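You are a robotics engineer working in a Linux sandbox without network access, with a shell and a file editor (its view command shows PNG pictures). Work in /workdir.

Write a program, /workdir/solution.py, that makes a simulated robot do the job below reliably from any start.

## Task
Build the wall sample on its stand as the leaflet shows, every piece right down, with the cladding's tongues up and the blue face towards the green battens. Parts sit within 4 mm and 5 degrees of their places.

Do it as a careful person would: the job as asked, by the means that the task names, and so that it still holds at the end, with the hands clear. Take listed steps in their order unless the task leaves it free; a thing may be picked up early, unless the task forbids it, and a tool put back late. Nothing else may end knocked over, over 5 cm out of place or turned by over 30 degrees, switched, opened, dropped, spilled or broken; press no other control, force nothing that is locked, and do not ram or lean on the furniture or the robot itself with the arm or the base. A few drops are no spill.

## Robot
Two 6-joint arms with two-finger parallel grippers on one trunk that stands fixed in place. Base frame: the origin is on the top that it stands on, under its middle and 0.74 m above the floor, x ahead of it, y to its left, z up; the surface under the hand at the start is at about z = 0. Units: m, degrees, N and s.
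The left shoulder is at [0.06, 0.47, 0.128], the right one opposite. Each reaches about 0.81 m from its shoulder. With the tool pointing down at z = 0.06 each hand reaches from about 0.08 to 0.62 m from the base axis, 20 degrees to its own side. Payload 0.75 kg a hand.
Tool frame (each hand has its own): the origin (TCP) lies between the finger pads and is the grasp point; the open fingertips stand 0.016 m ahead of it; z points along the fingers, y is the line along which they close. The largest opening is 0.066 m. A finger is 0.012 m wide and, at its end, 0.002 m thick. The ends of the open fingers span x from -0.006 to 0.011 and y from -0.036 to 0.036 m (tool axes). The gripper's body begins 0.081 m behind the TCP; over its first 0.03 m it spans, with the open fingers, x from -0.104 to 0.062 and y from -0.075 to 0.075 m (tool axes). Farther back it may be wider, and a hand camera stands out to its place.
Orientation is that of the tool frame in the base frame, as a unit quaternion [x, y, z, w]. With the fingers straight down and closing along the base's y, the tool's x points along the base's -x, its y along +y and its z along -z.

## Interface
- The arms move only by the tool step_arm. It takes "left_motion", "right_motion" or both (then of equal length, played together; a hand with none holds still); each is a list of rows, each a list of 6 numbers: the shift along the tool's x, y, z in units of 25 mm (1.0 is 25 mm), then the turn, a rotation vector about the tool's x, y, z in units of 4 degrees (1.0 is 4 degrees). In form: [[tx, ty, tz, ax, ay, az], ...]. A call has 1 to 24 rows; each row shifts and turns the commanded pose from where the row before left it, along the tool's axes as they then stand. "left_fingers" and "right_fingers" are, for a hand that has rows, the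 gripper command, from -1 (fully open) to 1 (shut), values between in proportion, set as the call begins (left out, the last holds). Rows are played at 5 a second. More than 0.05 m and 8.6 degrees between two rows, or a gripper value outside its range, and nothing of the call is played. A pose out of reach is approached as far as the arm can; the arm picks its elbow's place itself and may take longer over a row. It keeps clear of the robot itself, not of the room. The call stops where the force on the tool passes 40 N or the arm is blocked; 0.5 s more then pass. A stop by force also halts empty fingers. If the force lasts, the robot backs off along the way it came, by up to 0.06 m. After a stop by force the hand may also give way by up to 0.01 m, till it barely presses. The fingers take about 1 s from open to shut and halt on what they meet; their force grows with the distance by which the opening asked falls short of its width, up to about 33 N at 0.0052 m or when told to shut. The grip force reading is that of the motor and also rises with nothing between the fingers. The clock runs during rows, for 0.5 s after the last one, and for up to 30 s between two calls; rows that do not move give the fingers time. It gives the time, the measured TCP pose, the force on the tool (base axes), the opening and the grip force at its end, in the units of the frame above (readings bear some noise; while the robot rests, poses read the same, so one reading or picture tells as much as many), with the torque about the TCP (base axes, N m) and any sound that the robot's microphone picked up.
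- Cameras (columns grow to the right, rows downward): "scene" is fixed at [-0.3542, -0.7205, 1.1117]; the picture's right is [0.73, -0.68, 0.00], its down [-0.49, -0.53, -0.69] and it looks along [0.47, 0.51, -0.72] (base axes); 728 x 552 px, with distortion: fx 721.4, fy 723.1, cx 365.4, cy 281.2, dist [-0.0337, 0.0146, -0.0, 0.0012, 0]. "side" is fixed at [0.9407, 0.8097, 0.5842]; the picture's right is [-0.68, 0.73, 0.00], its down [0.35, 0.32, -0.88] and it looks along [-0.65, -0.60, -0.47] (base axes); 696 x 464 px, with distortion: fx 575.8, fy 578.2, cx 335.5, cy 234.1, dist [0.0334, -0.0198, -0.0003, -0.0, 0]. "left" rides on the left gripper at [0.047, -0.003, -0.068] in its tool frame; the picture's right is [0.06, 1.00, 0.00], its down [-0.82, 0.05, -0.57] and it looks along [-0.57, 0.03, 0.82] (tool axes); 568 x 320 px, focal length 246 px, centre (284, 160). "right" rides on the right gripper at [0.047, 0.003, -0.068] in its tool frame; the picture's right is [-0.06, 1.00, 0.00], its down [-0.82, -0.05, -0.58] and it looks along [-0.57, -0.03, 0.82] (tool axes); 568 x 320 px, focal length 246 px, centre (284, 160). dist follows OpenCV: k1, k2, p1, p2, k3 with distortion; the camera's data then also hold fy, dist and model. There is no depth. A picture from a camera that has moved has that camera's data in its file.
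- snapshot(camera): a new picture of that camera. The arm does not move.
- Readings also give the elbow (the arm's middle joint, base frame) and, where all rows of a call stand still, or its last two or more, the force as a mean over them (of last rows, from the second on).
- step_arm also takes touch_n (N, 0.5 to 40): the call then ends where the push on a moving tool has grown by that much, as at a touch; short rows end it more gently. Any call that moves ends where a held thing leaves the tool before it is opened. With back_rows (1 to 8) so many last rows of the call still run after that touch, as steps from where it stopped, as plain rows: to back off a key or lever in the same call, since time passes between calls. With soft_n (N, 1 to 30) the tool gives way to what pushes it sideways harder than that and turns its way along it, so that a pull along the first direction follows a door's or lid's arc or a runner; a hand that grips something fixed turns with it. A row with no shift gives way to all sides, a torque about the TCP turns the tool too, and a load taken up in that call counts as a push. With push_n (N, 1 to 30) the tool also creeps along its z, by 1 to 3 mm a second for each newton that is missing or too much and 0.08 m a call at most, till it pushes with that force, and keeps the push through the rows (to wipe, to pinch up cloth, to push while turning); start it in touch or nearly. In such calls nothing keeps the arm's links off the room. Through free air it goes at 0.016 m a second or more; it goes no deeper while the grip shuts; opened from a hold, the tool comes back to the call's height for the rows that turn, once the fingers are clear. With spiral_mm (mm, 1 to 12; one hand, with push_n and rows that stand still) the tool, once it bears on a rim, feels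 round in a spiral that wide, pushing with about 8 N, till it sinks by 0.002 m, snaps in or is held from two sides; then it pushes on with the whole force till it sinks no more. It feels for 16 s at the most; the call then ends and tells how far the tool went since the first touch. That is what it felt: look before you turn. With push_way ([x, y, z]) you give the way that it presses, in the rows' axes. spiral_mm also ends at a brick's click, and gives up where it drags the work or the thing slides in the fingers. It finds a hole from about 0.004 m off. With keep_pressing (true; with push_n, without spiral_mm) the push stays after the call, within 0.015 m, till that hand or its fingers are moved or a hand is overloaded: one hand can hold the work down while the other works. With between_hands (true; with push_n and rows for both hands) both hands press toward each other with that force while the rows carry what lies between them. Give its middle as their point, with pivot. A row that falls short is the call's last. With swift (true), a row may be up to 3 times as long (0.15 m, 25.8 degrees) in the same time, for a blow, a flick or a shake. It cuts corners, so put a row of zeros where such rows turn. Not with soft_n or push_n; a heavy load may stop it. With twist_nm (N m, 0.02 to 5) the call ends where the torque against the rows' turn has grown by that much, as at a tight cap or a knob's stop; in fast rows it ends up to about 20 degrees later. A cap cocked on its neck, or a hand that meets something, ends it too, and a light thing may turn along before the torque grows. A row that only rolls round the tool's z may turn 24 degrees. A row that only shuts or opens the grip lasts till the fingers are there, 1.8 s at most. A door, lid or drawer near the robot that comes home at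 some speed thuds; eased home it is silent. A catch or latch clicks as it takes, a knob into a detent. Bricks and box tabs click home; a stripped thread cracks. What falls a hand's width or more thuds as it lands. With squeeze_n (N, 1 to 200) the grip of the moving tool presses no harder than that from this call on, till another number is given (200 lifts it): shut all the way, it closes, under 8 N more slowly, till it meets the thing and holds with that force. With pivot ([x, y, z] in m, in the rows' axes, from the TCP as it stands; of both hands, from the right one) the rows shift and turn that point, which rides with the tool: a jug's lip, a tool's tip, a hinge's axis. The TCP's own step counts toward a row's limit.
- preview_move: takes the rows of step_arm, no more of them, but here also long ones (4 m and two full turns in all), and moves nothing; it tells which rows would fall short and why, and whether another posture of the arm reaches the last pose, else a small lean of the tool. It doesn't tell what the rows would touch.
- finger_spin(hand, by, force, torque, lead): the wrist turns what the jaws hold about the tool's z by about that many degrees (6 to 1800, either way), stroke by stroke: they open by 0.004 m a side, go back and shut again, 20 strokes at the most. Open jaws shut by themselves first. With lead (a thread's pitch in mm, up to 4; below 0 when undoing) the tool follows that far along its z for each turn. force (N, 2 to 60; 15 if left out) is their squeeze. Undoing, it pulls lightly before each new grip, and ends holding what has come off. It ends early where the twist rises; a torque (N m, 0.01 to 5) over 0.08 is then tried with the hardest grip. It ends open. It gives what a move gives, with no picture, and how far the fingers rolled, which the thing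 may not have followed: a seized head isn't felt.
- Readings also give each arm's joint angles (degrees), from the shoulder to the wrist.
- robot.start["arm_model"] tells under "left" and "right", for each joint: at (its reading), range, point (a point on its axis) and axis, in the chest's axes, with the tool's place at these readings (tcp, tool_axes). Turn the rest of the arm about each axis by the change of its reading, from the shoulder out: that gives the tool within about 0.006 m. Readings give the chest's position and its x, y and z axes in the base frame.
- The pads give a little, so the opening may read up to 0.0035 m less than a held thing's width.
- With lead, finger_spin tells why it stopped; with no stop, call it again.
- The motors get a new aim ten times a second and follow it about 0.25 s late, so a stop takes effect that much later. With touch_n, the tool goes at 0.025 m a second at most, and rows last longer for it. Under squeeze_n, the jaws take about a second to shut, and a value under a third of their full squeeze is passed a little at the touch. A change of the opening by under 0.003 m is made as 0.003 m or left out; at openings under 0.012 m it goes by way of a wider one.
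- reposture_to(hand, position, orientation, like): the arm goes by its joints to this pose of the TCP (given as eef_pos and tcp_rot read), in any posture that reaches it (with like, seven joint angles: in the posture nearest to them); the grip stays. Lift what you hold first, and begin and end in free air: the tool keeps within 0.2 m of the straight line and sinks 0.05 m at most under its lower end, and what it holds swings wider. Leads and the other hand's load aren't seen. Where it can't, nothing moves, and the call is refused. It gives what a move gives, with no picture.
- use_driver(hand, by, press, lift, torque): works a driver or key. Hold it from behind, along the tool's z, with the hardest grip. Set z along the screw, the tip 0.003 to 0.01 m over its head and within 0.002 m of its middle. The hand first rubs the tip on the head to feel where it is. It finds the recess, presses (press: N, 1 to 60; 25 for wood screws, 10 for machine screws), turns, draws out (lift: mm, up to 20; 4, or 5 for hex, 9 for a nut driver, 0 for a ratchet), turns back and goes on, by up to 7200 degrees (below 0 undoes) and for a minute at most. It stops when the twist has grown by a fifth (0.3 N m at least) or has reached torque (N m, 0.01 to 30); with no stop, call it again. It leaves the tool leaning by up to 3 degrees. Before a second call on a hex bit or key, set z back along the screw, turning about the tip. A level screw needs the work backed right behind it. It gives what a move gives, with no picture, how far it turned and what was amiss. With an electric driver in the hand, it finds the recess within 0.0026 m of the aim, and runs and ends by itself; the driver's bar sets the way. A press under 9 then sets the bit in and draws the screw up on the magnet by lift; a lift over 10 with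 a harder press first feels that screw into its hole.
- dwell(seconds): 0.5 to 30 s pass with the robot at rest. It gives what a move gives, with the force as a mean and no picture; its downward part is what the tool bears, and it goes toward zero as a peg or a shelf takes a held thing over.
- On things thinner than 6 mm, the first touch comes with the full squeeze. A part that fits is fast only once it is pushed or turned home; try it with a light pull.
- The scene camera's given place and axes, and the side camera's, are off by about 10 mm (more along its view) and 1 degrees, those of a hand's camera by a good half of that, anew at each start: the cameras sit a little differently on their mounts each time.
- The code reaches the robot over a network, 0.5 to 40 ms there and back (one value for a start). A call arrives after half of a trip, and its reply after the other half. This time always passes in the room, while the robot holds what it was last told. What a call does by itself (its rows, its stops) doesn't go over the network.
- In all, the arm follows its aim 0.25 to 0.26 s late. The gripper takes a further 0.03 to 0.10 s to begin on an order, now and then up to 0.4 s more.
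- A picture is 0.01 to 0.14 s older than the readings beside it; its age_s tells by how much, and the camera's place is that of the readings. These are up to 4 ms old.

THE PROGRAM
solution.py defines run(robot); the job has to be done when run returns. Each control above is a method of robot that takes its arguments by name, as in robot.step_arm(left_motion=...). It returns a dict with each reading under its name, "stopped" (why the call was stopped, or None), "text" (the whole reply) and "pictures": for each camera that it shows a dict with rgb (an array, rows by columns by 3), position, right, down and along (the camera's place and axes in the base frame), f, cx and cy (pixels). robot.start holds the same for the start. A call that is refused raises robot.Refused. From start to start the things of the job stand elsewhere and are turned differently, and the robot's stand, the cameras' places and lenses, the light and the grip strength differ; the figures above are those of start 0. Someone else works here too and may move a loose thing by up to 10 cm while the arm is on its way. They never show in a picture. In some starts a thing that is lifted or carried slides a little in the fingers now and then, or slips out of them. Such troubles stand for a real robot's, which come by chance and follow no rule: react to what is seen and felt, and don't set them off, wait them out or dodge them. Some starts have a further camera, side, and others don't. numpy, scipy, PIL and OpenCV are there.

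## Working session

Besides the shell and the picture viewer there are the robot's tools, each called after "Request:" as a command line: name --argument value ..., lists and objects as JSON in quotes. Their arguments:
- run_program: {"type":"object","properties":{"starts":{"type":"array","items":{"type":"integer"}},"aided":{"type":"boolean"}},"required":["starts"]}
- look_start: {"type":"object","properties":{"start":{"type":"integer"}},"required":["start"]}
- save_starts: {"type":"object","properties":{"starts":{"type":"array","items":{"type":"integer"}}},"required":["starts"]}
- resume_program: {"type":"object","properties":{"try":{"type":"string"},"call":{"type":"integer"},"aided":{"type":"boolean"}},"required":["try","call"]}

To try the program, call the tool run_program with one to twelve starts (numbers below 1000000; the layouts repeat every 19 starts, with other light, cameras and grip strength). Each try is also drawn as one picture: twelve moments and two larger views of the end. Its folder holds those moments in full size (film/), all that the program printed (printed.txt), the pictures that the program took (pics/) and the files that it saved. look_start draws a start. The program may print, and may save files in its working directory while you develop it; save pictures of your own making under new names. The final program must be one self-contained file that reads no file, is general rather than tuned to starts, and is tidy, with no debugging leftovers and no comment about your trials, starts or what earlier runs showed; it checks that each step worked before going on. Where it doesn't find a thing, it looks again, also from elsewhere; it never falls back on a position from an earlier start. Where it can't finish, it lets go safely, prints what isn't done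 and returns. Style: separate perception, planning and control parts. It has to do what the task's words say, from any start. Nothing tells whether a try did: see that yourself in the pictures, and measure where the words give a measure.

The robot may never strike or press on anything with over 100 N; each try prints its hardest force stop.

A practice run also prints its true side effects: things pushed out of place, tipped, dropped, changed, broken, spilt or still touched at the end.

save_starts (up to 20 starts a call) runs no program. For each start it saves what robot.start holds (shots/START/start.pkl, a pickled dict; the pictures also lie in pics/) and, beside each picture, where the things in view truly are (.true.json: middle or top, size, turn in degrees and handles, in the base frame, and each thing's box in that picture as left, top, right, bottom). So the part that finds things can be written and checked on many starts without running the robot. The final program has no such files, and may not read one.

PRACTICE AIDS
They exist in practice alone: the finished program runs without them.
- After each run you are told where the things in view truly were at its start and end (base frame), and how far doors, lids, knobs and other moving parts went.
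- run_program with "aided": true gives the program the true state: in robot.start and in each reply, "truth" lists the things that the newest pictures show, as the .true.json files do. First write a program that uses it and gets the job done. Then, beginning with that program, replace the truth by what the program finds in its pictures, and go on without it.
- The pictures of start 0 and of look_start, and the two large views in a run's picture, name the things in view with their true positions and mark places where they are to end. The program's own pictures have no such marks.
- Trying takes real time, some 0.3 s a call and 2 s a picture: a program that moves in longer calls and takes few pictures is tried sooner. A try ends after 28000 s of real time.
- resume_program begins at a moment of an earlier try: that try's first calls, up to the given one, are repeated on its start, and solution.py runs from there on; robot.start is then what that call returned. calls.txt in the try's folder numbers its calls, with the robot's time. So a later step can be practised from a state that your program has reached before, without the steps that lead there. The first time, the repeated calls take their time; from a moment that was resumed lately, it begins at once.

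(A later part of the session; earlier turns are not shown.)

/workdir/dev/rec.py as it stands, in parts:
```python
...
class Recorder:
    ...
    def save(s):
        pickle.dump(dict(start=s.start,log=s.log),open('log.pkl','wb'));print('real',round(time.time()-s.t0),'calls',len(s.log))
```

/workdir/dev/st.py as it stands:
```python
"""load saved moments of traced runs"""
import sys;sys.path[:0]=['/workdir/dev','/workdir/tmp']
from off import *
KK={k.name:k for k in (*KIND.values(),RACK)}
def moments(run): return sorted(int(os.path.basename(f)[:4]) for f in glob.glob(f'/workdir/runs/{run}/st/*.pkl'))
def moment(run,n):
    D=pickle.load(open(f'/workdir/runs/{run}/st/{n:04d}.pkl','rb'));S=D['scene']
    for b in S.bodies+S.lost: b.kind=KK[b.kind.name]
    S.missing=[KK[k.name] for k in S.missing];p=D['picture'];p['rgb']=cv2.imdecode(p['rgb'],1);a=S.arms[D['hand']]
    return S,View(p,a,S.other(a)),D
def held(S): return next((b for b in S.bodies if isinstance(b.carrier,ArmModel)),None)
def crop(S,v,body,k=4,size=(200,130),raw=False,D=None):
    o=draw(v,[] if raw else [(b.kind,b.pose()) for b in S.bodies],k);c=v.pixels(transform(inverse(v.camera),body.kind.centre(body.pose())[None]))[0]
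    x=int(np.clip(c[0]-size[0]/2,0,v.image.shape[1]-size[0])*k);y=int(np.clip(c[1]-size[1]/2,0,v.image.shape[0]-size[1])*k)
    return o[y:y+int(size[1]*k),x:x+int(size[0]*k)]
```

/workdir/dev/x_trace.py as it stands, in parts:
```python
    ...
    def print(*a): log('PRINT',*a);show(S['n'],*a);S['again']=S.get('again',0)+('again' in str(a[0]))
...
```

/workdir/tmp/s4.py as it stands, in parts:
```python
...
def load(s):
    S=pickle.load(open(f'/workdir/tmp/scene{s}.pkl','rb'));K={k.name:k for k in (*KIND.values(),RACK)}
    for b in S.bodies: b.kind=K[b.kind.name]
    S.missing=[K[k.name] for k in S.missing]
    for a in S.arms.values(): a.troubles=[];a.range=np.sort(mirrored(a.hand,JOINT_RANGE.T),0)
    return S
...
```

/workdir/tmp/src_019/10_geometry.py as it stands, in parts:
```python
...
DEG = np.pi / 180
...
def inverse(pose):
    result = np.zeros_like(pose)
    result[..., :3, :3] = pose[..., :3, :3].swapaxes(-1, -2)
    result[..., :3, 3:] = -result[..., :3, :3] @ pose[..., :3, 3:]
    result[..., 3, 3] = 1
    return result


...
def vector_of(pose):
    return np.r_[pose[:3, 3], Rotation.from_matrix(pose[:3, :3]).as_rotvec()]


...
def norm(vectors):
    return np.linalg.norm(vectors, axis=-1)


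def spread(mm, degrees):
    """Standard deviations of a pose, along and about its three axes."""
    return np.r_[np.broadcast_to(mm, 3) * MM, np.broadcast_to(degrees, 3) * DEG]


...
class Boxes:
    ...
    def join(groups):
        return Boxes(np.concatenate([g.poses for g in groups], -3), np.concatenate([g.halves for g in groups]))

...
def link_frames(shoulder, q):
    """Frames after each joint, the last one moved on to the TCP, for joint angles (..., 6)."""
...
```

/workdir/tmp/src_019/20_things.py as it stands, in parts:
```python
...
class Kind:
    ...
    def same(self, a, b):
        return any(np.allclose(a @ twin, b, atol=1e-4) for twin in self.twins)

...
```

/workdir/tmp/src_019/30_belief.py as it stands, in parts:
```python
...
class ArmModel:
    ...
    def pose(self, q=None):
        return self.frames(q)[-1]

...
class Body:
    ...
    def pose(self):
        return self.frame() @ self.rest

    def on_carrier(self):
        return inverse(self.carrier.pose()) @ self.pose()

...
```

View /workdir/runs/019_start33/film.png

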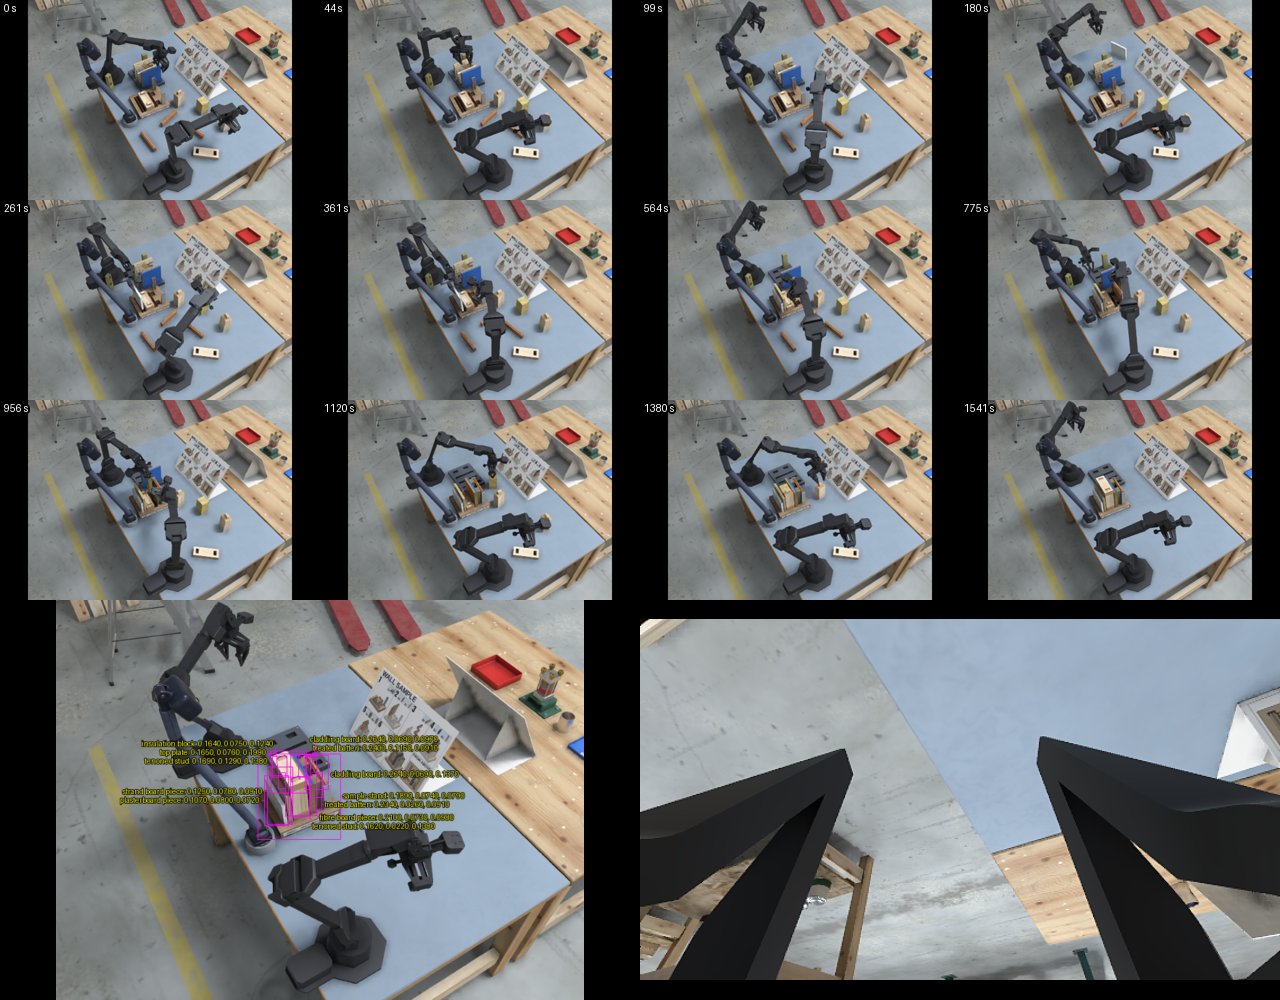

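```bash
cd /workdir; cat tmp/tr.sh; tmp/tr.sh 019_start33 118 140 135 | grep -v "see . stand"; echo; grep -A1 "advance" runs/019_start33/trace.txt | grep "advance" | head -14 | cut -c1-170
```

```text
#!/bin/bash
# tr.sh run from to
awk -v a=$2 -v b=$3 '$1>=a && $1<=b' /workdir/runs/$1/trace.txt | sed -E 's/^ *([0-9]+) +[0-9]+ +/\1 /; s/follow -> //; s/ +/ /g; s/\[ /[/g' | cut -c1-${4:-130}
118 l n2 e[1.4 0.2 1.9] dq[1 -2 -2 19 1 -19] F[0 -1 3]
119 l n1 e[0.8 0.8 -1.3] dq[2 0 2 -5 -1 7] F[-2 1 2]
120 l n1 e[-1.8 -0.4 -0.2] dq[-4 0 2 -13 -4 11] F[1 2 -5]
121 l n1 e[-0.3 -0. -0.2] dq[0 0 1 -5 0 5] F[-3 3 -5]
123 see l plaste n16 q 0.64/0.93 d [0.4 0.3 2.3 0.2 0.1 0.2] err[-0.9 1. 2.6] yaw0.2 tilt 4.9/5
123 see r plaste n62 q 0.73/0.74 d [0.5 -1.5 -1.8 -0.2 -0.1 -0.1] err[-0.6 -0.5 0.9] yaw0.1 tilt 5.1/5
124 l n1 e[0.3 1.2 -1.8] dq[2 0 4 -15 -1 12] F[1 -8 0]
125 l n1 e[0.8 -0.3 1. ] dq[1 0 -3 13 2 -8] F[2 -1 -6]
126 l n1 e[0.3 -0.4 0.9] dq[1 0 0 -7 0 9] F[2 -5 1]
127 l n1 e[-0. -0.1 0. ] dq[-1 0 0 4 -1 -5] F[2 -2 -1]
129 see l plaste n16 q 0.84/0.93 d [-0.1 0. -0. -0. -0.1 -0. ] err[-0.1 -0.3 1.4] yaw0.1 tilt 5.0/5
129 see r plaste n62 q 0.75/0.75 d [-0.1 -0.4 0. -0.1 0.1 0. ] err[-0.1 -0.5 1.4] yaw0.1 tilt 5.1/5
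129 advance plaste [-82.4 -3.2 44.6]->[-82.4 2.5 26. ] roll-5
130 lT n1 e[-0.5 -0. 0.8] dq[1 -1 1 -12 1 12] F[0 0 3]
131 lT n1 e[-0. 0.2 0.8] dq[-1 -2 2 -10 -4 5] F[1 1 3]
132 see r plaste n51 q 0.72/0.73 d [-0.2 0.2 -0.1 0.1 0.1 -0. ] err[-0.2 -0.1 1.2] yaw-0.7 tilt 5.2/5
133 lT n1 e[-0.6 -1.6 0.7] dq[-3 2 -4 8 -1 -11] F[0 -10 -4]
134 lT n1 e[-1.3 -1.2 1.3] dq[-2 0 -1 -9 -1 8] F[-2 7 -3]
135 see r plaste n48 q 0.71/0.72 d [-0. -1.2 0.3 -0.7 0. -0.1] err[-0.4 0.2 1. ] yaw-0.3 tilt 3.4/4
136 lT n1 e[-0.6 -1.7 5.1] dq[-1 -4 -4 -1 2 0] F[0 10 1]
137 see r plaste n45 q 0.71/0.71 d [0. -0.1 0.1 -0.1 -0. -0. ] err[-0.9 -0.4 0.6] yaw-0.3 tilt 1.3/2
137 advance -> JAM at [-83.2 -1.5 31.6 -1.3 0.1 -0.3] err[-0.9 -0.4 0.6] yaw-0.3 tilt 1.3/2
139 see l plaste n16 q 0.91/0.96 d [-0.1 0. -0.1 0. -0. -0. ] err[-0.9 -0.4 0.7] yaw-0.4 tilt 1.3/2
139 see r plaste n46 q 0.71/0.71 d [0.1 -0.1 -0.2 -0.1 -0. 0. ] err[-0.8 -0.4 0.6] yaw-0.4 tilt 1.4/2
139 back_off 
140 lT n1 e[-0.7 -0.6 0.4] dq[-4 0 -1 10 -3 -14] F[2 -2 -9]

 129  504  advance plaste [-82.4  -3.2  44.6]->[-82.4   2.5  26. ] roll-5
 137  523  advance -> JAM at [-83.2  -1.5  31.6  -1.3   0.1  -0.3] err[-0.9 -0.4  0.6] yaw-0.3 tilt 1.3/2
 161  600  advance plaste [-82.4  -3.2  44.6]->[-82.4   2.5  26. ] roll-5
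 169  618  advance -> JAM at [-83.6  -0.8  31.5  -0.7   0.1  -0.6] err[-0.3 -0.3  0.5] yaw-0.6 tilt 0.7/1
 192  670  advance plaste [-83.9  -3.2  44.6]->[-83.9   2.5  26. ] roll-5
 200  685  advance -> JAM at [-83.1  -0.3  29.8  -1.5  -0.2   0.1] err[-0.   0.   0.8] yaw0.1 tilt 1.5/2
 219  727  advance plaste [-80.9  -3.2  44.6]->[-80.9   2.5  26. ] roll-5
 227  741  advance -> ok at [-83.2   1.   27.8  -0.3   0.4  -0.1] err[-0.5  0.1  0.8] yaw-0.1 tilt 0.5/1
 227  741  advance plaste [-83.2   1.   27.8]->[-83.2   1.   12. ] roll-0
 230  746  advance -> ok at [-83.1   0.5  13.5  -0.2  -0.1  -0.1] err[-1.   0.5  0.5] yaw-0.1 tilt 0.3/1
 286  888  advance strand [-64.   0.  72.]->[-64.5  -3.2  44.6] roll0
 291  898  advance -> ok at [-63.4  -3.6  44.5  -5.   -0.1  -0.2] err[-0.2 -0.4  0.7] yaw-0.2 tilt 5.0/5
 300  914  advance strand [-64.5  -3.2  44.6]->[-64.5   2.5  26. ] roll-5
 308  930  advance -> JAM at [-63.7  -1.   31.5  -1.3  -0.2   0.1] err[0.3 0.4 1. ] yaw0.1 tilt 1.4/2
```

```bash
cd /workdir; tmp/tr.sh 019_start47 640 683 150 | grep -v "see . stand\|follow"; echo; tmp/tr.sh 019_start19 735 776 150 | grep -v "see . stand\|follow"
```

```text
640 lT n1 e[0.2 -1.1 0.8] dq[0 1 -3 0 1 3] F[-1 -2 5]
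641 lT n1 e[0.1 -0.6 1.4] dq[0 0 -3 1 2 1] F[0 -2 5]
642 see r insula n17 q 0.78/0.75 d [0.1 -0.1 -0.3 -0.1 -0. 0. ] err[-1.3 -0.7 -0.4] yaw-0.2 tilt 0.1/0
643 lT n1 e[0.8 -0.4 1.5] dq[0 0 -3 3 2 -2] F[-1 -2 4]
644 see r insula n16 q 0.77/0.77 d [0.1 0. -0.1 -0. -0. 0. ] err[-1.4 -1.1 -0.2] yaw-0.0 tilt 0.1/0
644 advance -> ok at [-23.5 0.4 71. -0. 0.1 -0. ] err[-1.4 -1.1 -0.2] yaw-0.0 tilt 0.1/0
646 see l insula n54 q 0.81/0.81 d [0.4 0.1 0.3 -0. -0. 0. ] err[-1.1 -0.6 0. ] yaw0.1 tilt 0.1/0
646 see r insula n17 q 0.75/0.75 d [-0.1 -0.2 -0.3 -0. 0. -0. ] err[-1.1 -0.7 -0.2] yaw0.1 tilt 0.1/0
646 advance insula [-24. 0. 70.]->[-24. 0. 64.] roll0
647 lT n1 e[1.9 -0.8 0.2] dq[1 2 -4 5 0 -5] F[2 -1 3]
648 advance -> ok at [-22.9 2.1 64.2 0.1 0.1 0.3] err[-0.9 -0.5 -1.1] yaw0.3 tilt 0.1/0
648 advance insula [-22.9 2.1 64.2]->[-22.9 2.1 64.2] roll0
649 lT n1 e[-0.1 0.2 -0.8] dq[0 1 1 -1 0 1] F[-2 2 1]
650 advance -> ok at [-23.3 2. 63.4 0. 0.1 0.2] err[-1.2 -0.5 -0.9] yaw0.2 tilt 0.1/0
650 release 
650 press 
651 lT n1 e[0.2 -1.4 3.2] dq[0 -1 -4 -2 2 2] F[0 -1 6]
652 lT n1 e[-0.4 -0.3 0.2] dq[0 0 0 -3 1 4] F[-2 2 -3] q[-60 1 112 -32 28 44]
653 let_go 
654 fingers -> 66.0 reads 66.0 force 0.1
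654 back_off 
655 lT n1 e[0.2 -1.7 0.9] dq[1 2 -3 -7 0 6] F[0 0 -7]
656 l n4 e[-0.4 -1.7 0.5] dq[-1 1 -1 -4 -2 4] F[1 1 -5]
656 seat insulation block
658 find_released 
658 see l insula n36 q 0.83 d [0.1 -0.2 -0. -0.1 0.1 0. ] err[-0.4 -1.1 -0.7] yaw0.1 tilt 0.5/0
658 see r insula n29 q 0.59 d [-0.2 0.1 -0.1 -0.1 -0. -0. ] err[-0.6 -1. -0.8] yaw0.1 tilt 0.4/0
658 find_released -> merit 0.66 off [3.8 1.5 -0.5 0.3 -0.3 0.1] err[-0.6 -1. -0.8] yaw0.1 tilt 0.4/0
658 push_down 
660 r n1 e[-4.3 -4.5 -0.8] dq[-46 -3 4 21 4 -33] F[2 -3 6] q[-25 -35 95 2 115 -3]
661 fingers -> 0.0 reads 0.0 force 25.8
662 l n1 e[2.1 1.3 0.9] dq[3 0 -2 2 3 -4] F[-4 10 -5] q[-62 5 87 -17 53 9]
663 l n1 e[0.6 -1.9 0.5] dq[-1 2 -5 1 -1 2] F[-5 11 -6] q[-62 22 62 -8 94 -72]
664 l n1 e[-0.6 0.2 -1. ] dq[-1 1 1 1 1 -2] F[7 -14 4]
665 lT n1 e[-0.3 0. 0.1] dq[-1 2 -4 1 5 -1] F[7 -14 4]
665 press 
666 lT n1 e[0. 0.1 5.7] dq[1 -5 -3 -2 1 1] F[6 -12 8]
667 lT n1 e[0.1 -0.2 0.8] dq[0 0 -2 1 1 -1] F[2 -3 1] q[-62 21 67 -8 90 -71]
667 back_off 
668 lT n1 e[-0.8 -0.3 2.2] dq[-1 1 -5 -1 5 0] F[-1 2 -6]
669 l n2 e[0. 0.6 0.9] dq[1 -2 1 0 0 1] F[-5 8 -6]
671 find_released 
671 see l insula n69 q 0.81 d [-0. -0. 0. 0. 0. 0.] err[-0.5 -0.7 -0.3] yaw0.3 tilt 0.2/0
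671 find_released -> merit 0.68 off [3.6 1.4 -0.1 0.2 0. 0.3] err[-0.5 -0.7 -0.3] yaw0.3 tilt 0.2/0
671 push_down 
672 r n1 e[1.5 0.3 0.4] dq[6 2 -2 -2 -1 4] F[-3 -1 -6] q[-19 -35 95 0 115 0]
673 fingers -> 0.0 reads 0.0 force 25.7
674 l n1 e[-0.7 -0.6 -0.9] dq[-1 0 2 0 -2 -1] F[1 0 4] q[-62 22 63 -9 94 -72]
675 l n1 e[-0.3 -0.8 0.1] dq[0 2 -3 -1 2 -1] F[7 -12 5]
676 lT n1 e[0.6 -0.1 0.1] dq[1 2 -3 -1 2 0] F[7 -14 4]
676 press 
677 lT n1 e[0.1 0.1 5.7] dq[0 -5 -4 0 2 0] F[5 -11 8]
678 lT n1 e[-0.3 1. 0.5] dq[1 -1 1 -1 2 1] F[-4 6 -3] q[-62 21 68 -9 90 -71]
678 back_off 
679 lT n1 e[-0.6 0. -0.6] dq[-1 -1 2 0 -1 0] F[1 -1 -5]
680 l n2 e[0.1 0.5 0.2] dq[1 -1 1 -2 -1 3] F[-8 12 -5]
682 find_released 
682 see l insula n67 q 0.76 d [0. 0. -0. 0. -0. 0.] err[-0.6 -0.6 -0.4] yaw0.3 tilt 0.5/0
682 find_released -> merit 0.66 off [3.4 2. -0.1 0.5 0.1 0.3] err[-0.6 -0.6 -0.4] yaw0.3 tilt 0.5/0
682 seat -> False
682 next_move -> insulation block left w60 lean30 cost3 at[252.5 37.1 171.7] grasp[0. 0. 108.] 
682 take 
683 fingers -> 66.0 reads 65.6 force 0.1

735 l n1 e[-0.2 0.1 -1.1] dq[-1 1 1 1 0 0] F[6 -10 2]
737 see l insula n108 q 0.64/0.74 d [-7.5 0. 2. -0. 5.2 0.3] err[-2.7 0.3 2.3] yaw-0.8 tilt 5.2/0
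737 see r insula n31 q 0.51/0.57 d [2. 0.9 -0.3 0.4 -0.9 -0.1] err[-1.7 0.8 2. ] yaw-1.0 tilt 4.3/0
737 advance insula [-24. 0. 70.]->[-24. 0. 64.] roll0
738 lT n1 e[1.6 0.3 3.2] dq[2 -4 -1 0 -1 -1] F[-5 9 -2]
739 see r insula n47 q 0.53/0.63 d [2. -0.2 0.7 -0.1 -0.9 -0. ] err[-0.6 0.4 2.6] yaw-0.8 tilt 0.7/4
739 advance -> ok at [-24.1 0.2 67.9 0.4 -0.6 0.3] err[-0.6 0.4 2.6] yaw-0.8 tilt 0.7/4
739 advance insula [-24.1 0.2 67.9]->[-24.1 0.2 67.9] roll0
740 lT n1 e[1. -0.6 0.3] dq[3 1 -1 -4 -1 3] F[-1 0 2]
741 see r insula n48 q 0.54/0.53 d [0.6 -0.2 0.1 -0.1 -0.3 0. ] err[-0.1 1.2 3. ] yaw-0.7 tilt 1.3/4
741 advance -> ok at [-24.1 1.3 68.3 0.6 -1.1 0.3] err[-0.1 1.2 3. ] yaw-0.7 tilt 1.3/4
741 release 
741 press 
742 lT n1 e[0.2 0.4 8.1] dq[1 -7 -6 -1 6 -3] F[2 -4 17]
743 lT n1 e[0.1 0. 0.4] dq[0 0 -1 0 1 1] F[0 0 -1] q[-62 14 83 -9 87 -57]
744 see r insula n48 q 0.55/0.54 d [0.5 0. -0.1 -0.1 -0.2 -0. ] err[-0.2 0.4 2.1] yaw-0.6 tilt 1.5/4
744 let_go 
745 fingers -> 66.0 reads 66.0 force 0.1
745 back_off 
746 lT n1 e[-0.9 -1.1 1. ] dq[-1 -1 -1 -3 -1 1] F[0 0 -5]
747 l n4 e[1.3 0.7 0.6] dq[2 -1 0 0 -1 4] F[-6 11 -7]
747 seat insulation block
749 find_released 
749 see l insula n111 q 0.71 d [-0.2 0.2 -0.6 0.2 0.1 0.4] err[-0.4 0.2 0.4] yaw-0.3 tilt 0.3/0
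749 see r insula n71 q 0.54 d [0.2 -0.1 0.3 -0. -0. -0.1] err[-0.1 0.1 0.7] yaw-0.4 tilt 0.3/0
749 find_released -> merit 0.45 off [0.2 2.7 1. -0. 0.3 4.6] err[-0.1 0.1 0.7] yaw-0.4 tilt 0.3/0
749 push_down 
750 r n1 e[-1.1 -1.6 -1.5] dq[-32 0 3 21 1 -22] F[1 2 -6] q[-23 -35 95 2 115 -2]
751 fingers -> 0.0 reads 0.0 force 19.4
752 l n1 e[-1.3 -0.3 -0.7] dq[-2 -2 4 0 -4 -1] F[6 -9 2] q[-62 12 74 -10 96 -88]
753 l n1 e[0.3 0.7 0.5] dq[1 0 0 0 1 1] F[6 -12 3] q[-62 10 80 -10 89 -147]
754 l n1 e[0.4 -0. 0.4] dq[1 0 0 -1 0 -2] F[2 -4 4]
755 lT n1 e[-0.4 -0.7 0.8] dq[0 0 -2 -1 0 -3] F[2 -1 7]
755 press 
756 lT n1 e[0.1 -0.8 5.8] dq[0 -3 -7 -1 5 -1] F[4 -3 14]
757 lT n1 e[-0.2 -0.1 0.3] dq[0 0 -1 0 0 0] F[2 -5 4] q[-62 10 84 -10 84 -147]
757 back_off 
758 lT n1 e[0.2 -0.6 0.2] dq[0 2 -3 0 2 1] F[-6 9 -4]
759 l n2 e[0.3 -0.4 0.3] dq[0 3 -4 0 4 1] F[-6 9 -6]
761 find_released 
761 see l insula n81 q 0.73 d [0.1 0. 0. 0. -0.1 0. ] err[-0.1 0.4 0.3] yaw-0.5 tilt 0.0/0
761 find_released -> merit 0.65 off [0.2 3.9 0.5 -0. 0. 4.5] err[-0.1 0.4 0.3] yaw-0.5 tilt 0.0/0
761 push_down 
762 r n1 e[0.1 -0.6 0.8] dq[3 -1 -1 -4 -2 1] F[-1 -2 -4] q[-20 -35 95 0 115 0]
763 fingers -> 0.0 reads 0.0 force 19.4
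764 l n1 e[-0.8 0.2 -0.8] dq[0 -1 2 -1 -1 -2] F[5 -11 6] q[-59 6 78 -17 87 -101]
766 l n1 e[0.3 0.4 -1.1] dq[-1 2 -1 3 2 -1] F[0 -1 4] q[-62 10 80 -9 89 33]
767 l n1 e[-1.5 -2. 1.7] dq[-1 -1 -2 -4 -2 1] F[4 -12 3]
768 l n1 e[0.8 0.7 0.9] dq[2 -2 1 -1 -1 2] F[1 -4 3]
769 lT n1 e[0.8 -0.3 1.1] dq[1 0 -2 0 0 0] F[2 -1 6]
769 press 
770 lT n1 e[0.2 -0.4 5.8] dq[0 -2 -8 0 6 -1] F[2 -3 14]
771 lT n1 e[-0.1 0.1 0.3] dq[0 0 0 0 0 0] F[-1 2 -1] q[-62 10 84 -10 85 34]
771 back_off 
772 lT n1 e[0.5 -0.3 0.3] dq[1 -1 0 -1 -2 3] F[-5 10 -4]
773 l n2 e[1.3 -0.1 0.4] dq[1 -2 2 0 -4 4] F[-5 10 -6]
775 find_released 
775 see l insula n88 q 0.72 d [-0.1 -0. 0. 0. 0.1 0. ] err[0.5 0.6 0.1] yaw-0.4 tilt 0.1/0
775 find_released -> merit 0.58 off [-0. 4.2 0.4 0.1 0. 4.6] err[0.5 0.6 0.1] yaw-0.4 tilt 0.1/0
775 seat -> False
775 next_move -> insulation block left w60 lean7 cost5 at[219.9 89.9 172. ] grasp[0. 0. 108.] 
775 take 
776 fingers -> 66.0 reads 66.0 force 0.1
```

```bash
cd /workdir; cat > tmp/ent.py <<'E'
import sys;sys.path[:0]=['/workdir/dev']
from st import *
np.set_printoptions(suppress=True,precision=1,linewidth=200)
run=sys.argv[1];M=moments(run);C=[];f=open(f'runs/{run}/ctl.pkl','rb')
while True:
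    try: C.append(pickle.load(f))
    except EOFError: break
for a in map(int,sys.argv[2:]):
    print('--',a)
    for c in C:
        if a<c[0]<=a+8:
            m=min(x for x in M if x>=c[0]);S=pickle.load(open(f'/workdir/runs/{run}/st/{m:04d}.pkl','rb'))['scene'];b=held(S)
            if b is None: continue
            arm=b.carrier;st=[x for x in S.bodies if x.kind.name=='stand'][0].pose();h=b.on_carrier()
            print(c[0],'goal',vector_of(inverse(st)@arm.pose(c[3])@h)/spread(1,1),'got',vector_of(inverse(st)@arm.pose(c[4])@h)/spread(1,1),'dq',(c[3]-c[2])/DEG,'F',(np.array(c[9])@st[:3,:3]).round(),'' if c[0]>a+1 else (c[4]/DEG).round())
E
python3 tmp/ent.py 019_start33 129 161 192 219 300
```

```text
-- 129
130 goal [-82.4  -3.2  38.6  -5.    0.   -0. ] got [-83.2  -3.8  39.6  -5.3   0.2  -0.1] dq [ 0.1  0.8  0.6 -3.6 -0.6  4. ] F [-0. -0.  3.] [ -74.  -18.  140.  -61.   17. -108.]
131 goal [-82.4  -3.2  32.6  -5.    0.   -0. ] got [-82.5  -3.6  33.6  -5.4   0.1   0.4] dq [-0.1  0.9  0.6 -3.1 -0.9  3.3] F [1. 1. 3.] 
133 goal [-82.7   3.1  32.5  -4.9   0.1  -0.1] got [-83.4   1.5  33.2  -4.8   0.2   0. ] dq [ 0.6 -0.9  0.8  1.   0.9 -0.2] F [  0. -10.  -4.] 
134 goal [-82.7   3.   29.2  -2.4   0.1  -0.1] got [-84.    1.   30.7  -2.7   0.1  -0.3] dq [ -0.6   1.2  -1.9  10.3   0.9 -10.2] F [-2.  7. -3.] 
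136 goal [-82.7   1.5  26.3  -0.5   0.1  -0.1] got [-83.1  -1.4  31.6  -1.2   0.1  -0.3] dq [ -0.6   1.6  -2.2  10.4   1.5 -10.6] F [-1. 10.  1.] 
-- 161
162 goal [-82.4  -3.2  38.6  -5.    0.   -0. ] got [-81.2  -4.   40.6  -5.4  -0.2   0.3] dq [-0.   0.8  0.6 -2.7 -0.8  2.9] F [0. 2. 0.] [ -74.  -18.  140.  -56.   17. -114.]
163 goal [-82.4  -3.2  32.6  -5.    0.    0. ] got [-82.5  -5.5  34.1  -5.4  -0.    0.1] dq [ 0.1  1.1  0.6 -4.1 -0.4  4.4] F [-1. -0.  4.] 
165 goal [-82.7   3.   32.7  -4.9   0.1  -0.1] got [-82.9   0.7  33.5  -5.2   0.    0.1] dq [ 0.7 -1.2  1.1  0.7  0.8 -0.2] F [  0. -11.  -4.] 
166 goal [-82.7   2.8  29.4  -2.4   0.1  -0.1] got [-82.8   0.7  31.6  -2.8  -0.2  -0.3] dq [ -0.5   1.3  -2.2  11.    1.6 -11. ] F [-1.  7. -2.] 
168 goal [-83.1   2.2  26.2  -0.2   0.3  -0.1] got [-83.7  -0.9  31.6  -0.8   0.1  -0.6] dq [-0.6  1.7 -2.1  8.7  1.7 -9.1] F [-1. 14.  2.] 
-- 192
193 goal [-83.9  -3.2  38.6  -5.   -0.    0. ] got [-83.3  -3.5  40.7  -5.1   0.    0.3] dq [-0.   0.8  0.6 -3.3 -0.9  3.3] F [1. 0. 3.] [ -74.  -18.  140.  -54.   17. -116.]
194 goal [-83.9  -3.2  32.6  -5.   -0.    0. ] got [-83.1  -3.8  33.9  -5.3  -0.2  -0.1] dq [ 0.   1.   0.9 -5.  -0.9  5.4] F [-0. -1.  3.] 
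196 goal [-84.    2.6  32.6  -5.1   0.1  -0.1] got [-82.8   0.9  33.7  -5.3   0.1   0.2] dq [ 0.4 -1.   1.   0.7  0.4 -0.7] F [  1. -11.  -3.] 
197 goal [-84.    2.4  29.3  -2.6   0.1  -0.1] got [-83.4   1.6  31.3  -2.9  -0.   -0. ] dq [ -0.9   1.3  -2.   10.5   1.2 -10.7] F [-1.  6. -4.] 
199 goal [-84.1   1.1  26.1  -0.7   0.1  -0.2] got [-83.1  -0.1  29.8  -1.2  -0.2   0.2] dq [-0.9  1.8 -2.2  8.6  1.6 -8.9] F [-0.  8. -1.] 
-- 219
220 goal [-80.9  -3.2  38.6  -5.   -0.   -0. ] got [-82.4  -3.7  38.6  -5.1   0.2  -0.2] dq [ 0.1  0.7  0.7 -3.6 -1.   4. ] F [-4. -0.  2.] [ -74.  -18.  139.  -52.   18. -117.]
221 goal [-80.9  -3.2  32.6  -5.    0.    0. ] got [-82.7  -3.7  32.9  -5.1   0.3  -0.3] dq [ 0.   0.7  0.6 -2.5 -1.   2.8] F [-1. -1.  2.] 
223 goal [-81.2   2.9  32.7  -4.9   0.1   0.1] got [-82.5   0.6  33.4  -5.2   0.5   0.1] dq [ 0.5 -1.2  1.1  0.6  0.1 -0.2] F [  1. -11.  -3.] 
224 goal [-81.2   2.8  29.4  -2.4   0.1   0.1] got [-83.1   1.1  31.7  -2.7   0.2  -0.1] dq [ -0.9   1.2  -2.   10.6   1.1 -10.6] F [-1.  6. -3.] 
226 goal [-81.4   2.3  26.   -0.2   0.2   0. ] got [-83.1   1.   27.9  -0.3   0.3  -0.2] dq [-0.6  1.8 -2.1  8.   1.6 -8.1] F [-3.  5. -4.] 
-- 300
301 goal [-64.5  -3.2  38.6  -5.   -0.    0. ] got [-64.1  -4.1  39.2  -5.4  -0.2   0. ] dq [ 0.1  0.4  0.9 -1.7 -0.9  2.1] F [1. 1. 2.] [ -71.  -19.  132.  -47.   25. -122.]
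302 goal [-64.5  -3.2  32.6  -5.    0.    0. ] got [-64.7  -4.   33.5  -5.4  -0.1  -0.2] dq [ 0.   0.7  0.5 -1.2 -0.5  1.3] F [-1. -1.  3.] 
304 goal [-64.5   3.5  32.7  -4.8   0.   -0. ] got [-64.    3.2  32.9  -4.8  -0.    0.1] dq [ 0.5 -0.9  0.7  0.6  0.6 -0.5] F [ 3. -9. -5.] 
305 goal [-64.5   3.3  29.4  -2.3   0.   -0. ] got [-64.3   2.9  31.   -2.5   0.1   0. ] dq [-1.1  1.9 -2.4  6.3  1.2 -6.5] F [-2.  8. -5.] 
307 goal [-64.3   1.2  26.4  -0.6  -0.   -0. ] got [-63.2  -1.5  31.6  -1.5  -0.3   0.2] dq [-1.2  2.1 -2.3  5.8  1.3 -6. ] F [-2. 12.  1.] 
```

```bash
cd /workdir; grep -h "advance" runs/019_*/trace.txt | grep -A1 "advance batten.*39\. *\]" | grep "\->.*at" | cut -c1-150 | sed -E 's/ +/ /g'; python3 tmp/ent.py 019_start42 468 496 | cut -c1-150;  python3 tmp/ent.py 019_start20 723| cut -c1-150; python3 tmp/ent.py 019_start36 404 431 | cut -c1-150; grep "JAM" runs/019_start36/trace.txt
```

```text
 476 1400 advance -> ok at [ 47.7 -45.9 25.9 -0. 0. -0. ] err[ 0.8 -0.5 0.9] yaw-0.0 tilt 0.0/0
 556 1606 advance -> ok at [48.5 44.5 26.9 -0.1 -0. 0. ] err[ 1. -0.5 -0.1] yaw0.0 tilt 0.1/1
 638 1846 advance -> ok at [ 47.3 -44.3 26.1 0. -0.1 0. ] err[-0.3 1.3 0.1] yaw1.0 tilt 0.1/0
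 726 2031 advance -> JAM at [46.9 44.8 31.8 -0. -1.2 0.2] err[-0.4 1.4 -0.3] yaw0.2 tilt 1.2/1
 755 2109 advance -> ok at [46.8 44.6 27.9 -0.1 0.2 0.1] err[-0.6 1.1 1.9] yaw0.1 tilt 0.2/1
 592 1578 advance -> ok at [ 47.5 -45. 24.3 -0.1 0.1 0.1] err[-0.7 -0.1 0.3] yaw0.1 tilt 0.1/0
 647 1706 advance -> JAM at [49.1 37.7 33.6 -1.2 -0.4 -0.2] err[-2. 2.7 -0.4] yaw-1.2 tilt 1.3/4
 672 1772 advance -> ok at [48. 45.9 26.2 0.2 -0.1 -0.2] err[-0.1 0.2 0.2] yaw-0.2 tilt 0.2/0
 527 1547 advance -> ok at [ 46.3 -44.1 27.3 0.2 -0.3 -0. ] err[-0.4 0.2 0.3] yaw-1.0 tilt 0.4/1
 572 1647 advance -> ok at [46.9 43.7 26.8 -0.1 0. -0. ] err[-0.4 -1.2 0.8] yaw-0.0 tilt 0.1/0
 425 1250 advance -> ok at [ 49.4 -45.9 28.5 -0.2 -0.3 0.2] err[0.5 0.3 0.5] yaw1.2 tilt 0.3/1
 471 1360 advance -> JAM at [47.5 44.9 31.9 0.2 -0.3 -0.3] err[-0.8 -0.4 -0.1] yaw-1.3 tilt 0.4/1
 499 1444 advance -> JAM at [48. 44.9 32.5 0.5 0. -0.2] err[-1.2 -0. -0.5] yaw-0.2 tilt 0.5/1
 519 1515 advance -> ok at [45.7 43.9 24.1 -0.1 0.3 0.1] err[-2. -0.9 -0.9] yaw0.1 tilt 0.3/0
 428 1191 advance -> ok at [ 48.1 -45.1 23.3 0. -0.2 0.1] err[ 0.4 -0.2 0.3] yaw0.1 tilt 0.2/0
 484 1316 advance -> ok at [48.2 44.6 30.9 -0.1 0.1 -0.2] err[-0.2 -0.3 -0.1] yaw0.8 tilt 0.1/0
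-- 468
469 goal [47.5 44.7 32.5  0.  -0.   0. ] got [47.6 44.7 32.1  0.1 -0.3 -0.1] dq [-0.  -0.4  2.3 -0.1 -1.9  0.2] F [19. 17.  5.] [-65.  45.  37. -21.  
470 goal [47.5 44.7 26.  -0.   0.  -0. ] got [48.3 45.  31.9  0.3 -0.5 -0.1] dq [-0.1  0.3  0.5  0.1 -0.5  0. ] F [-11.  -7.   2.] 
474 goal [47.4 44.8 43.7  0.2 -0.2 -0.5] got [48.3 44.7 46.2  0.4 -0.6 -0.5] dq [-0.   0.9 -4.   0.3  2.9 -1.1] F [-18. -15.  -8.] 
475 goal [47.4 44.7 61.7  0.2 -0.2 -0.5] got [46.5 45.4 63.9  0.6 -0.4 -0.3] dq [-0.   3.3 -9.5  0.5  6.3 -2.2] F [-16. -15.  -7.] 
476 goal [-488.3 -209.3  230.8  -16.5   22.7   78.4] got [-489.8 -212.6  229.7  -15.6   24.    78.5] dq [ -39.5  -51.2   15.7  -56.    15.1 -111.6] F 
-- 496
497 goal [47.5 44.7 32.5  0.   0.  -0. ] got [48.1 44.2 33.4  0.1 -0.1 -0.2] dq [-0.1 -0.4  2.1 -0.2 -1.6  0.5] F [19. 17.  5.] [-65.  45.  36. -21.  
498 goal [47.5 44.7 26.   0.   0.  -0. ] got [48.4 44.7 32.6  0.5 -0.3 -0.5] dq [ 0.1 -0.2  1.7 -0.1 -1.3  0.4] F [15. 12.  5.] 
502 goal [48.  44.9 44.6  0.5  0.   0. ] got [49.4 45.1 47.2  0.6 -0.3  0.1] dq [-0.   0.9 -4.   0.3  2.9 -1.1] F [-18. -15.  -7.] 
503 goal [48.  44.7 62.5  0.5  0.   0. ] got [47.5 45.1 65.2  0.7 -0.   0.2] dq [-0.   2.7 -8.2  0.5  5.5 -1.9] F [-16. -13.  -8.] 
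-- 723
724 goal [47.5 44.7 32.5 -0.   0.   0. ] got [46.3 45.  33.1  0.   0.2 -0.1] dq [-0.1  0.4  1.1 -0.1 -1.4  0.3] F [-1. -1.  4.] [-74.   5.  97. -10.  
725 goal [47.5 44.7 26.   0.   0.   0. ] got [40.6 44.7 32.2 -0.   1.3  0.1] dq [ 0.   0.3  1.  -0.1 -1.1  0.2] F [-4. -3. 10.] 
729 goal [47.9 47.7 40.5  0.5 -0.9  0.2] got [47.4 48.7 40.7  0.4 -1.1  0.1] dq [-0.  -0.5 -1.7  0.4  2.1 -0.7] F [-1. -1. -6.] 
730 goal [ 47.4  49.4 193.4   0.5  -0.9   0.2] got [ 48.5  48.  194.    0.3  -1.3   0.4] dq [  0.    2.4 -32.7   2.7  29.7  -6.4] F [12.  3. -9.] 
-- 404
405 goal [ 74.2  -3.2 156.6  -5.   -0.   -0. ] got [ 73.5  -3.7 157.   -5.    0.1  -0.2] dq [-0.  -0.2  1.5  0.3 -1.2 -0.7] F [-15. -12.   1.] [ 62.  
407 goal [ 74.3   2.3 156.5  -5.   -0.2  -0.1] got [ 74.7  -0.2 155.9  -5.5  -0.1  -0.1] dq [-0.6 -1.1  1.9  0.5 -0.2 -1.1] F [-5. -6. -4.] 
408 goal [ 74.3   2.2 153.2  -2.5  -0.2  -0.1] got [ 74.1   0.2 157.   -2.9   0.2  -0.2] dq [ 0.6  1.4 -3.4 -3.2  3.   2.5] F [11. 11. -5.] 
410 goal [ 74.5   2.3 150.   -0.1  -0.3   0.1] got [ 74.1   0.5 154.   -0.6   0.    0. ] dq [ 0.6  1.9 -3.2 -2.7  2.9  2. ] F [10. 10. -3.] 
412 goal [ 74.2   0.5 144.   -0.5   0.    0. ] got [ 74.3  -0.5 149.1  -0.6   0.1   0. ] dq [ 0.1 -0.   1.9  0.1 -1.6 -0.7] F [-2. -1.  5.] 
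-- 431
433 goal [ 74.2   3.1 157.   -5.1   0.    0.1] got [ 75.1   0.3 156.3  -5.4   0.2  -0.1] dq [-0.5 -0.9  1.4  0.3 -0.1 -1. ] F [-17. -15.   2.] 
434 goal [ 74.2   2.9 153.7  -2.6   0.    0.1] got [ 74.3   0.6 157.4  -3.    0.5  -0.2] dq [ 0.5  1.6 -3.6 -3.   3.2  2.3] F [13. 12. -5.] 
436 goal [ 74.3   2.9 150.5   0.1   0.    0.2] got [ 74.9   0.8 154.8  -0.4   0.5   0.3] dq [ 0.5  2.  -3.4 -2.6  3.1  1.9] F [13. 11. -5.] 
 412 1242  advance -> JAM at [ 74.3  -0.5 149.1  -0.6   0.1   0. ] err[-0.  -1.3 -3.9] yaw0.0 tilt 0.6/2
 437 1314  advance -> JAM at [ 74.9   0.8 154.6  -0.4   0.5   0.2] err[ 0.8 -0.1  0.6] yaw0.2 tilt 0.6/1
```

```bash
cd /workdir; ls tmp/*.py | tr '\n' ' '; cat > tmp/fric.py <<'E'
import sys;sys.path[:0]=['/workdir/dev']
from st import *
np.set_printoptions(suppress=True,precision=2,linewidth=200)
def ctl(run):
    C=[];f=open(f'runs/{run}/ctl.pkl','rb')
    while True:
        try: C.append(pickle.load(f))
        except EOFError: return C
def taus(q,F,T):
    fr=link_frames(np.zeros(3),q);w=fr[4][:3,3];out=[]
    for f,ax in zip(fr,(Z,Y,Y,Z,Y,Z)):
        a=f[:3,ax];out.append(a@(np.cross(w-f[:3,3],F)+T))
    return np.array(out)
if __name__=='__main__':
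  rows=[]
  for k,run in enumerate(sorted(os.path.basename(d) for d in glob.glob('runs/01[89]_*'))):
    for n,h,q0,g,q,l0,l,t,op,F,T in ctl(run):
        fr=link_frames(np.zeros(3),q)
        rows.append((k,h=='left',t,op,norm(fr[4][:2,3]),norm(fr[5][:2,3]),fr[2][:2,3]@[np.cos(q[0]),np.sin(q[0])],*l,*taus(q,np.array(F),np.array(T)),*((g-q0)/DEG),*((q-g)/DEG),*l0,*q))
  R=np.array(rows,float);np.save('tmp/fric.npy',R)
  import matplotlib;matplotlib.use('Agg');import matplotlib.pyplot as plt
E
python3 tmp/fric.py 2>&1 | tail -1; python3 - <<'E'
import numpy as np
np.set_printoptions(suppress=True,precision=2,linewidth=200)
R=np.load('/workdir/tmp/fric.npy');k,left,t,op,rw,rt,re=R[:,:7].T;l=R[:,7:13];tau=R[:,13:19];dq=R[:,19:25];e=R[:,25:31];l0=R[:,31:37]
print(len(R))
for j in range(6):
    m=(t==0)&(abs(dq[:,j])>1.0)&(abs(dq[:,j])<12)
    f=-tau[:,j]*np.sign(dq[:,j]);print('joint',j,m.sum(),'by reach',[round(np.median(f[m&(rw>a)&(rw<a+.08)]),2) for a in np.arange(.1,.58,.08)],'sd',f[m].std().round(2))
    X=np.c_[np.ones(len(R)),rw,rt,re];c=np.linalg.lstsq(X[m],f[m],rcond=None)[0];p=X@c;print('   fit',c,'res',(f-p)[m].std().round(3))
    print('   scale by run/arm',np.array([np.median((f/p)[m&(k==a)&(left==b)]) for a in range(18) for b in (0,1)])[::2])
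E
```

```text
tmp/armfit.py tmp/armfit2.py tmp/armfit3.py tmp/b1.py tmp/ba.py tmp/c1.py tmp/c2.py tmp/c3.py tmp/c4.py tmp/c5.py tmp/c6.py tmp/c7.py tmp/cal_truth.py tmp/colan.py tmp/colstat.py tmp/coltrain.py tmp/dims.py tmp/e1.py tmp/e2.py tmp/e3.py tmp/ed.py tmp/ent.py tmp/fing.py tmp/fit1.py tmp/grip.py tmp/held.py tmp/held2.py tmp/ins.py tmp/insul.py tmp/k1.py tmp/k2.py tmp/k3.py tmp/k4.py tmp/k5.py tmp/k6.py tmp/manual.py tmp/mem.py tmp/mont.py tmp/p1.py tmp/p2.py tmp/p3.py tmp/p4.py tmp/p5.py tmp/prof.py tmp/r1.py tmp/r2.py tmp/rect.py tmp/s1.py tmp/s2.py tmp/s3.py tmp/s4.py tmp/s5.py tmp/s6.py tmp/slides.py tmp/standpos.py tmp/sum.py tmp/survey_design.py tmp/v1.py tmp/v2.py tmp/v3.py ModuleNotFoundError: No module named 'matplotlib'
10778
joint 0 1425 by reach [np.float64(0.17), np.float64(0.23), np.float64(0.27), np.float64(0.26), np.float64(0.26), np.float64(0.25)] sd 0.2
   fit [-0.01  0.95 -0.11 -0.59] res 0.196
   scale by run/arm [1.1  1.15 1.03 0.77 0.64 0.93 1.09 0.94 1.08 1.1  1.14 1.02 1.13 1.   1.22 1.31 0.93 1.02]
joint 1 1769 by reach [np.float64(0.53), np.float64(0.86), np.float64(1.12), np.float64(1.68), np.float64(1.69), np.float64(2.08)] sd 1.13
   fit [-1.41  7.68  1.32 -4.82] res 1.02
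   scale by run/arm [0.93 1.15 1.09 1.12 0.9  0.97 1.32 1.01 0.87 0.87 0.97 0.88 0.82 0.94 0.76 1.16 0.99 1.04]
joint 2 2230 by reach [np.float64(1.15), np.float64(1.15), np.float64(1.2), np.float64(1.11), np.float64(1.02), np.float64(0.64)] sd 0.65
   fit [-0.16  5.44 -0.61 -6.52] res 0.629
   scale by run/arm [0.94 0.85 0.97 1.33 1.05 1.24 0.9  1.2  0.9  1.33 0.81 0.96 1.04 0.87 1.01 0.91 0.91 1.02]
joint 3 1696 by reach [np.float64(0.1), np.float64(0.04), np.float64(0.06), np.float64(0.06), np.float64(0.07), np.float64(0.07)] sd 0.07
   fit [ 0.03  0.4  -0.27 -0.11] res 0.073
   scale by run/arm [-0.02  1.56  0.97  0.7   1.21  0.85  0.95  1.01  0.65  0.93  1.68  0.86  1.61  1.12  0.68  1.82  1.11  1.23]
joint 4 2540 by reach [np.float64(0.1), np.float64(0.12), np.float64(0.11), np.float64(0.12), np.float64(0.12), np.float64(0.12)] sd 0.08
   fit [-0.09  0.49  0.18 -0.7 ] res 0.08
   scale by run/arm [1.01 1.38 1.14 1.32 1.48 1.19 1.28 1.03 1.23 1.02 1.22 1.31 1.24 1.25 1.16 1.48 1.27 1.07]
joint 5 1574 by reach [np.float64(0.13), np.float64(0.07), np.float64(0.09), np.float64(0.1), np.float64(0.1), np.float64(0.1)] sd 0.05
   fit [ 0.1   0.21 -0.22  0.01] res 0.049
   scale by run/arm [1.24 0.9  0.78 0.8  0.98 0.79 1.31 1.02 1.26 0.75 1.53 1.18 1.24 0.93 1.12 1.23 1.15 1.28]
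```

```bash
cd /workdir; python3 - <<'E'
import numpy as np
np.set_printoptions(suppress=True,precision=2,linewidth=200)
R=np.load('/workdir/tmp/fric.npy');k,left,t,op,rw,rt,re=R[:,:7].T;l=R[:,7:13];tau=R[:,13:19];dq=R[:,19:25];e=R[:,25:31];l0=R[:,31:37];q=R[:,37:43]
small=np.abs(dq).max(1)<15
for j in range(6):
    s=np.sign(dq[:,j]);ok=small&(t==0)&(abs(dq[:,j])>.25);rev=ok&(l0[:,j]*s<-.9);same=ok&(l0[:,j]*s>.9);x=e[:,j]*s
    def by(m,v,bins): return ' '.join('%5.2f±%.2f'%(np.median(x[m&(v>a)&(v<=b)]),x[m&(v>a)&(v<=b)].std()) if (m&(v>a)&(v<=b)).sum()>4 else '    -     ' for a,b in zip(bins,bins[1:]))
    B=[0,.18,.26,.34,.42,.5,.7]
    print('joint',j,'rev ',rev.sum(),by(rev,rw,B));print('        same',same.sum(),by(same,rw,B))
    print('     rev by run',np.array([np.median(x[rev&(k==a)&(left==b)]) if (rev&(k==a)&(left==b)).sum()>5 else np.nan for a in range(8,18) for b in (0,1)]))
E
```

```text
joint 0 rev  521  0.04±0.39  0.00±0.23  0.02±0.23  0.04±0.19  0.06±0.16  0.07±0.13
        same 400  0.16±0.26  0.11±0.21  0.05±0.21  0.01±0.20  0.01±0.14  0.01±0.10
     rev by run [-0.02 -0.    0.11 -0.09 -0.07  0.02  0.05 -0.01  0.09  0.04  0.09 -0.06 -0.05  0.08  0.03  0.13   nan  0.07 -0.04  0.08]
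joint 1 rev  755  0.16±0.14  0.00±0.21 -0.03±0.21 -0.05±0.20 -0.12±0.30 -0.16±0.36
        same 1166  0.08±0.22  0.03±0.19  0.01±0.22  0.00±0.21 -0.03±0.30  0.01±0.42
     rev by run [ 0.1  -0.14  0.12 -0.12 -0.09  0.    0.02 -0.16  0.01 -0.03 -0.09 -0.07  0.05 -0.11 -0.09 -0.08 -0.07 -0.04  0.07 -0.03]
joint 2 rev  1168  0.18±0.18  0.15±0.17  0.07±0.22  0.12±0.26  0.13±0.35  0.23±0.62
        same 1337  0.00±0.21 -0.01±0.19 -0.03±0.23  0.02±0.26  0.02±0.39  0.04±0.73
     rev by run [ 0.2   0.28  0.13  0.    0.32  0.02  0.16  0.17  0.06  0.1   0.24  0.17  0.37  0.12  0.24  0.02  0.19 -0.02  0.2   0.06]
joint 3 rev  731 -0.00±0.27  0.07±0.50 -0.01±0.31  0.04±0.27  0.03±0.23  0.01±0.21
        same 986  0.01±0.24  0.03±0.33  0.02±0.26  0.01±0.31 -0.01±0.26  0.01±0.27
     rev by run [ 0.   -0.09  0.18  0.02   nan  0.05 -0.01  0.01  0.01  0.09  0.02  0.02  0.01  0.12 -0.   -0.02 -0.07  0.08  0.09 -0.13]
joint 4 rev  870  0.17±0.16  0.09±0.24  0.02±0.21  0.04±0.23  0.03±0.30  0.07±0.42
        same 1556  0.05±0.18  0.01±0.24  0.01±0.23 -0.01±0.25  0.01±0.29 -0.03±0.45
     rev by run [ 0.27  0.14 -0.09  0.06  0.03  0.01 -0.08  0.03  0.18  0.06  0.04  0.17  0.13  0.03  0.01  0.01 -0.02 -0.05  0.08  0.03]
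joint 5 rev  922 -0.04±0.34  0.09±0.48 -0.01±0.32 -0.05±0.30  0.03±0.26  0.00±0.25
        same 1222  0.00±0.35  0.07±0.40  0.01±0.34  0.04±0.30  0.02±0.25  0.03±0.31
     rev by run [ 0.01 -0.06  0.16  0.04 -0.13 -0.08 -0.2  -0.08 -0.1  -0.01 -0.    0.08 -0.02  0.08 -0.16 -0.12 -0.07  0.07 -0.03 -0.03]
```

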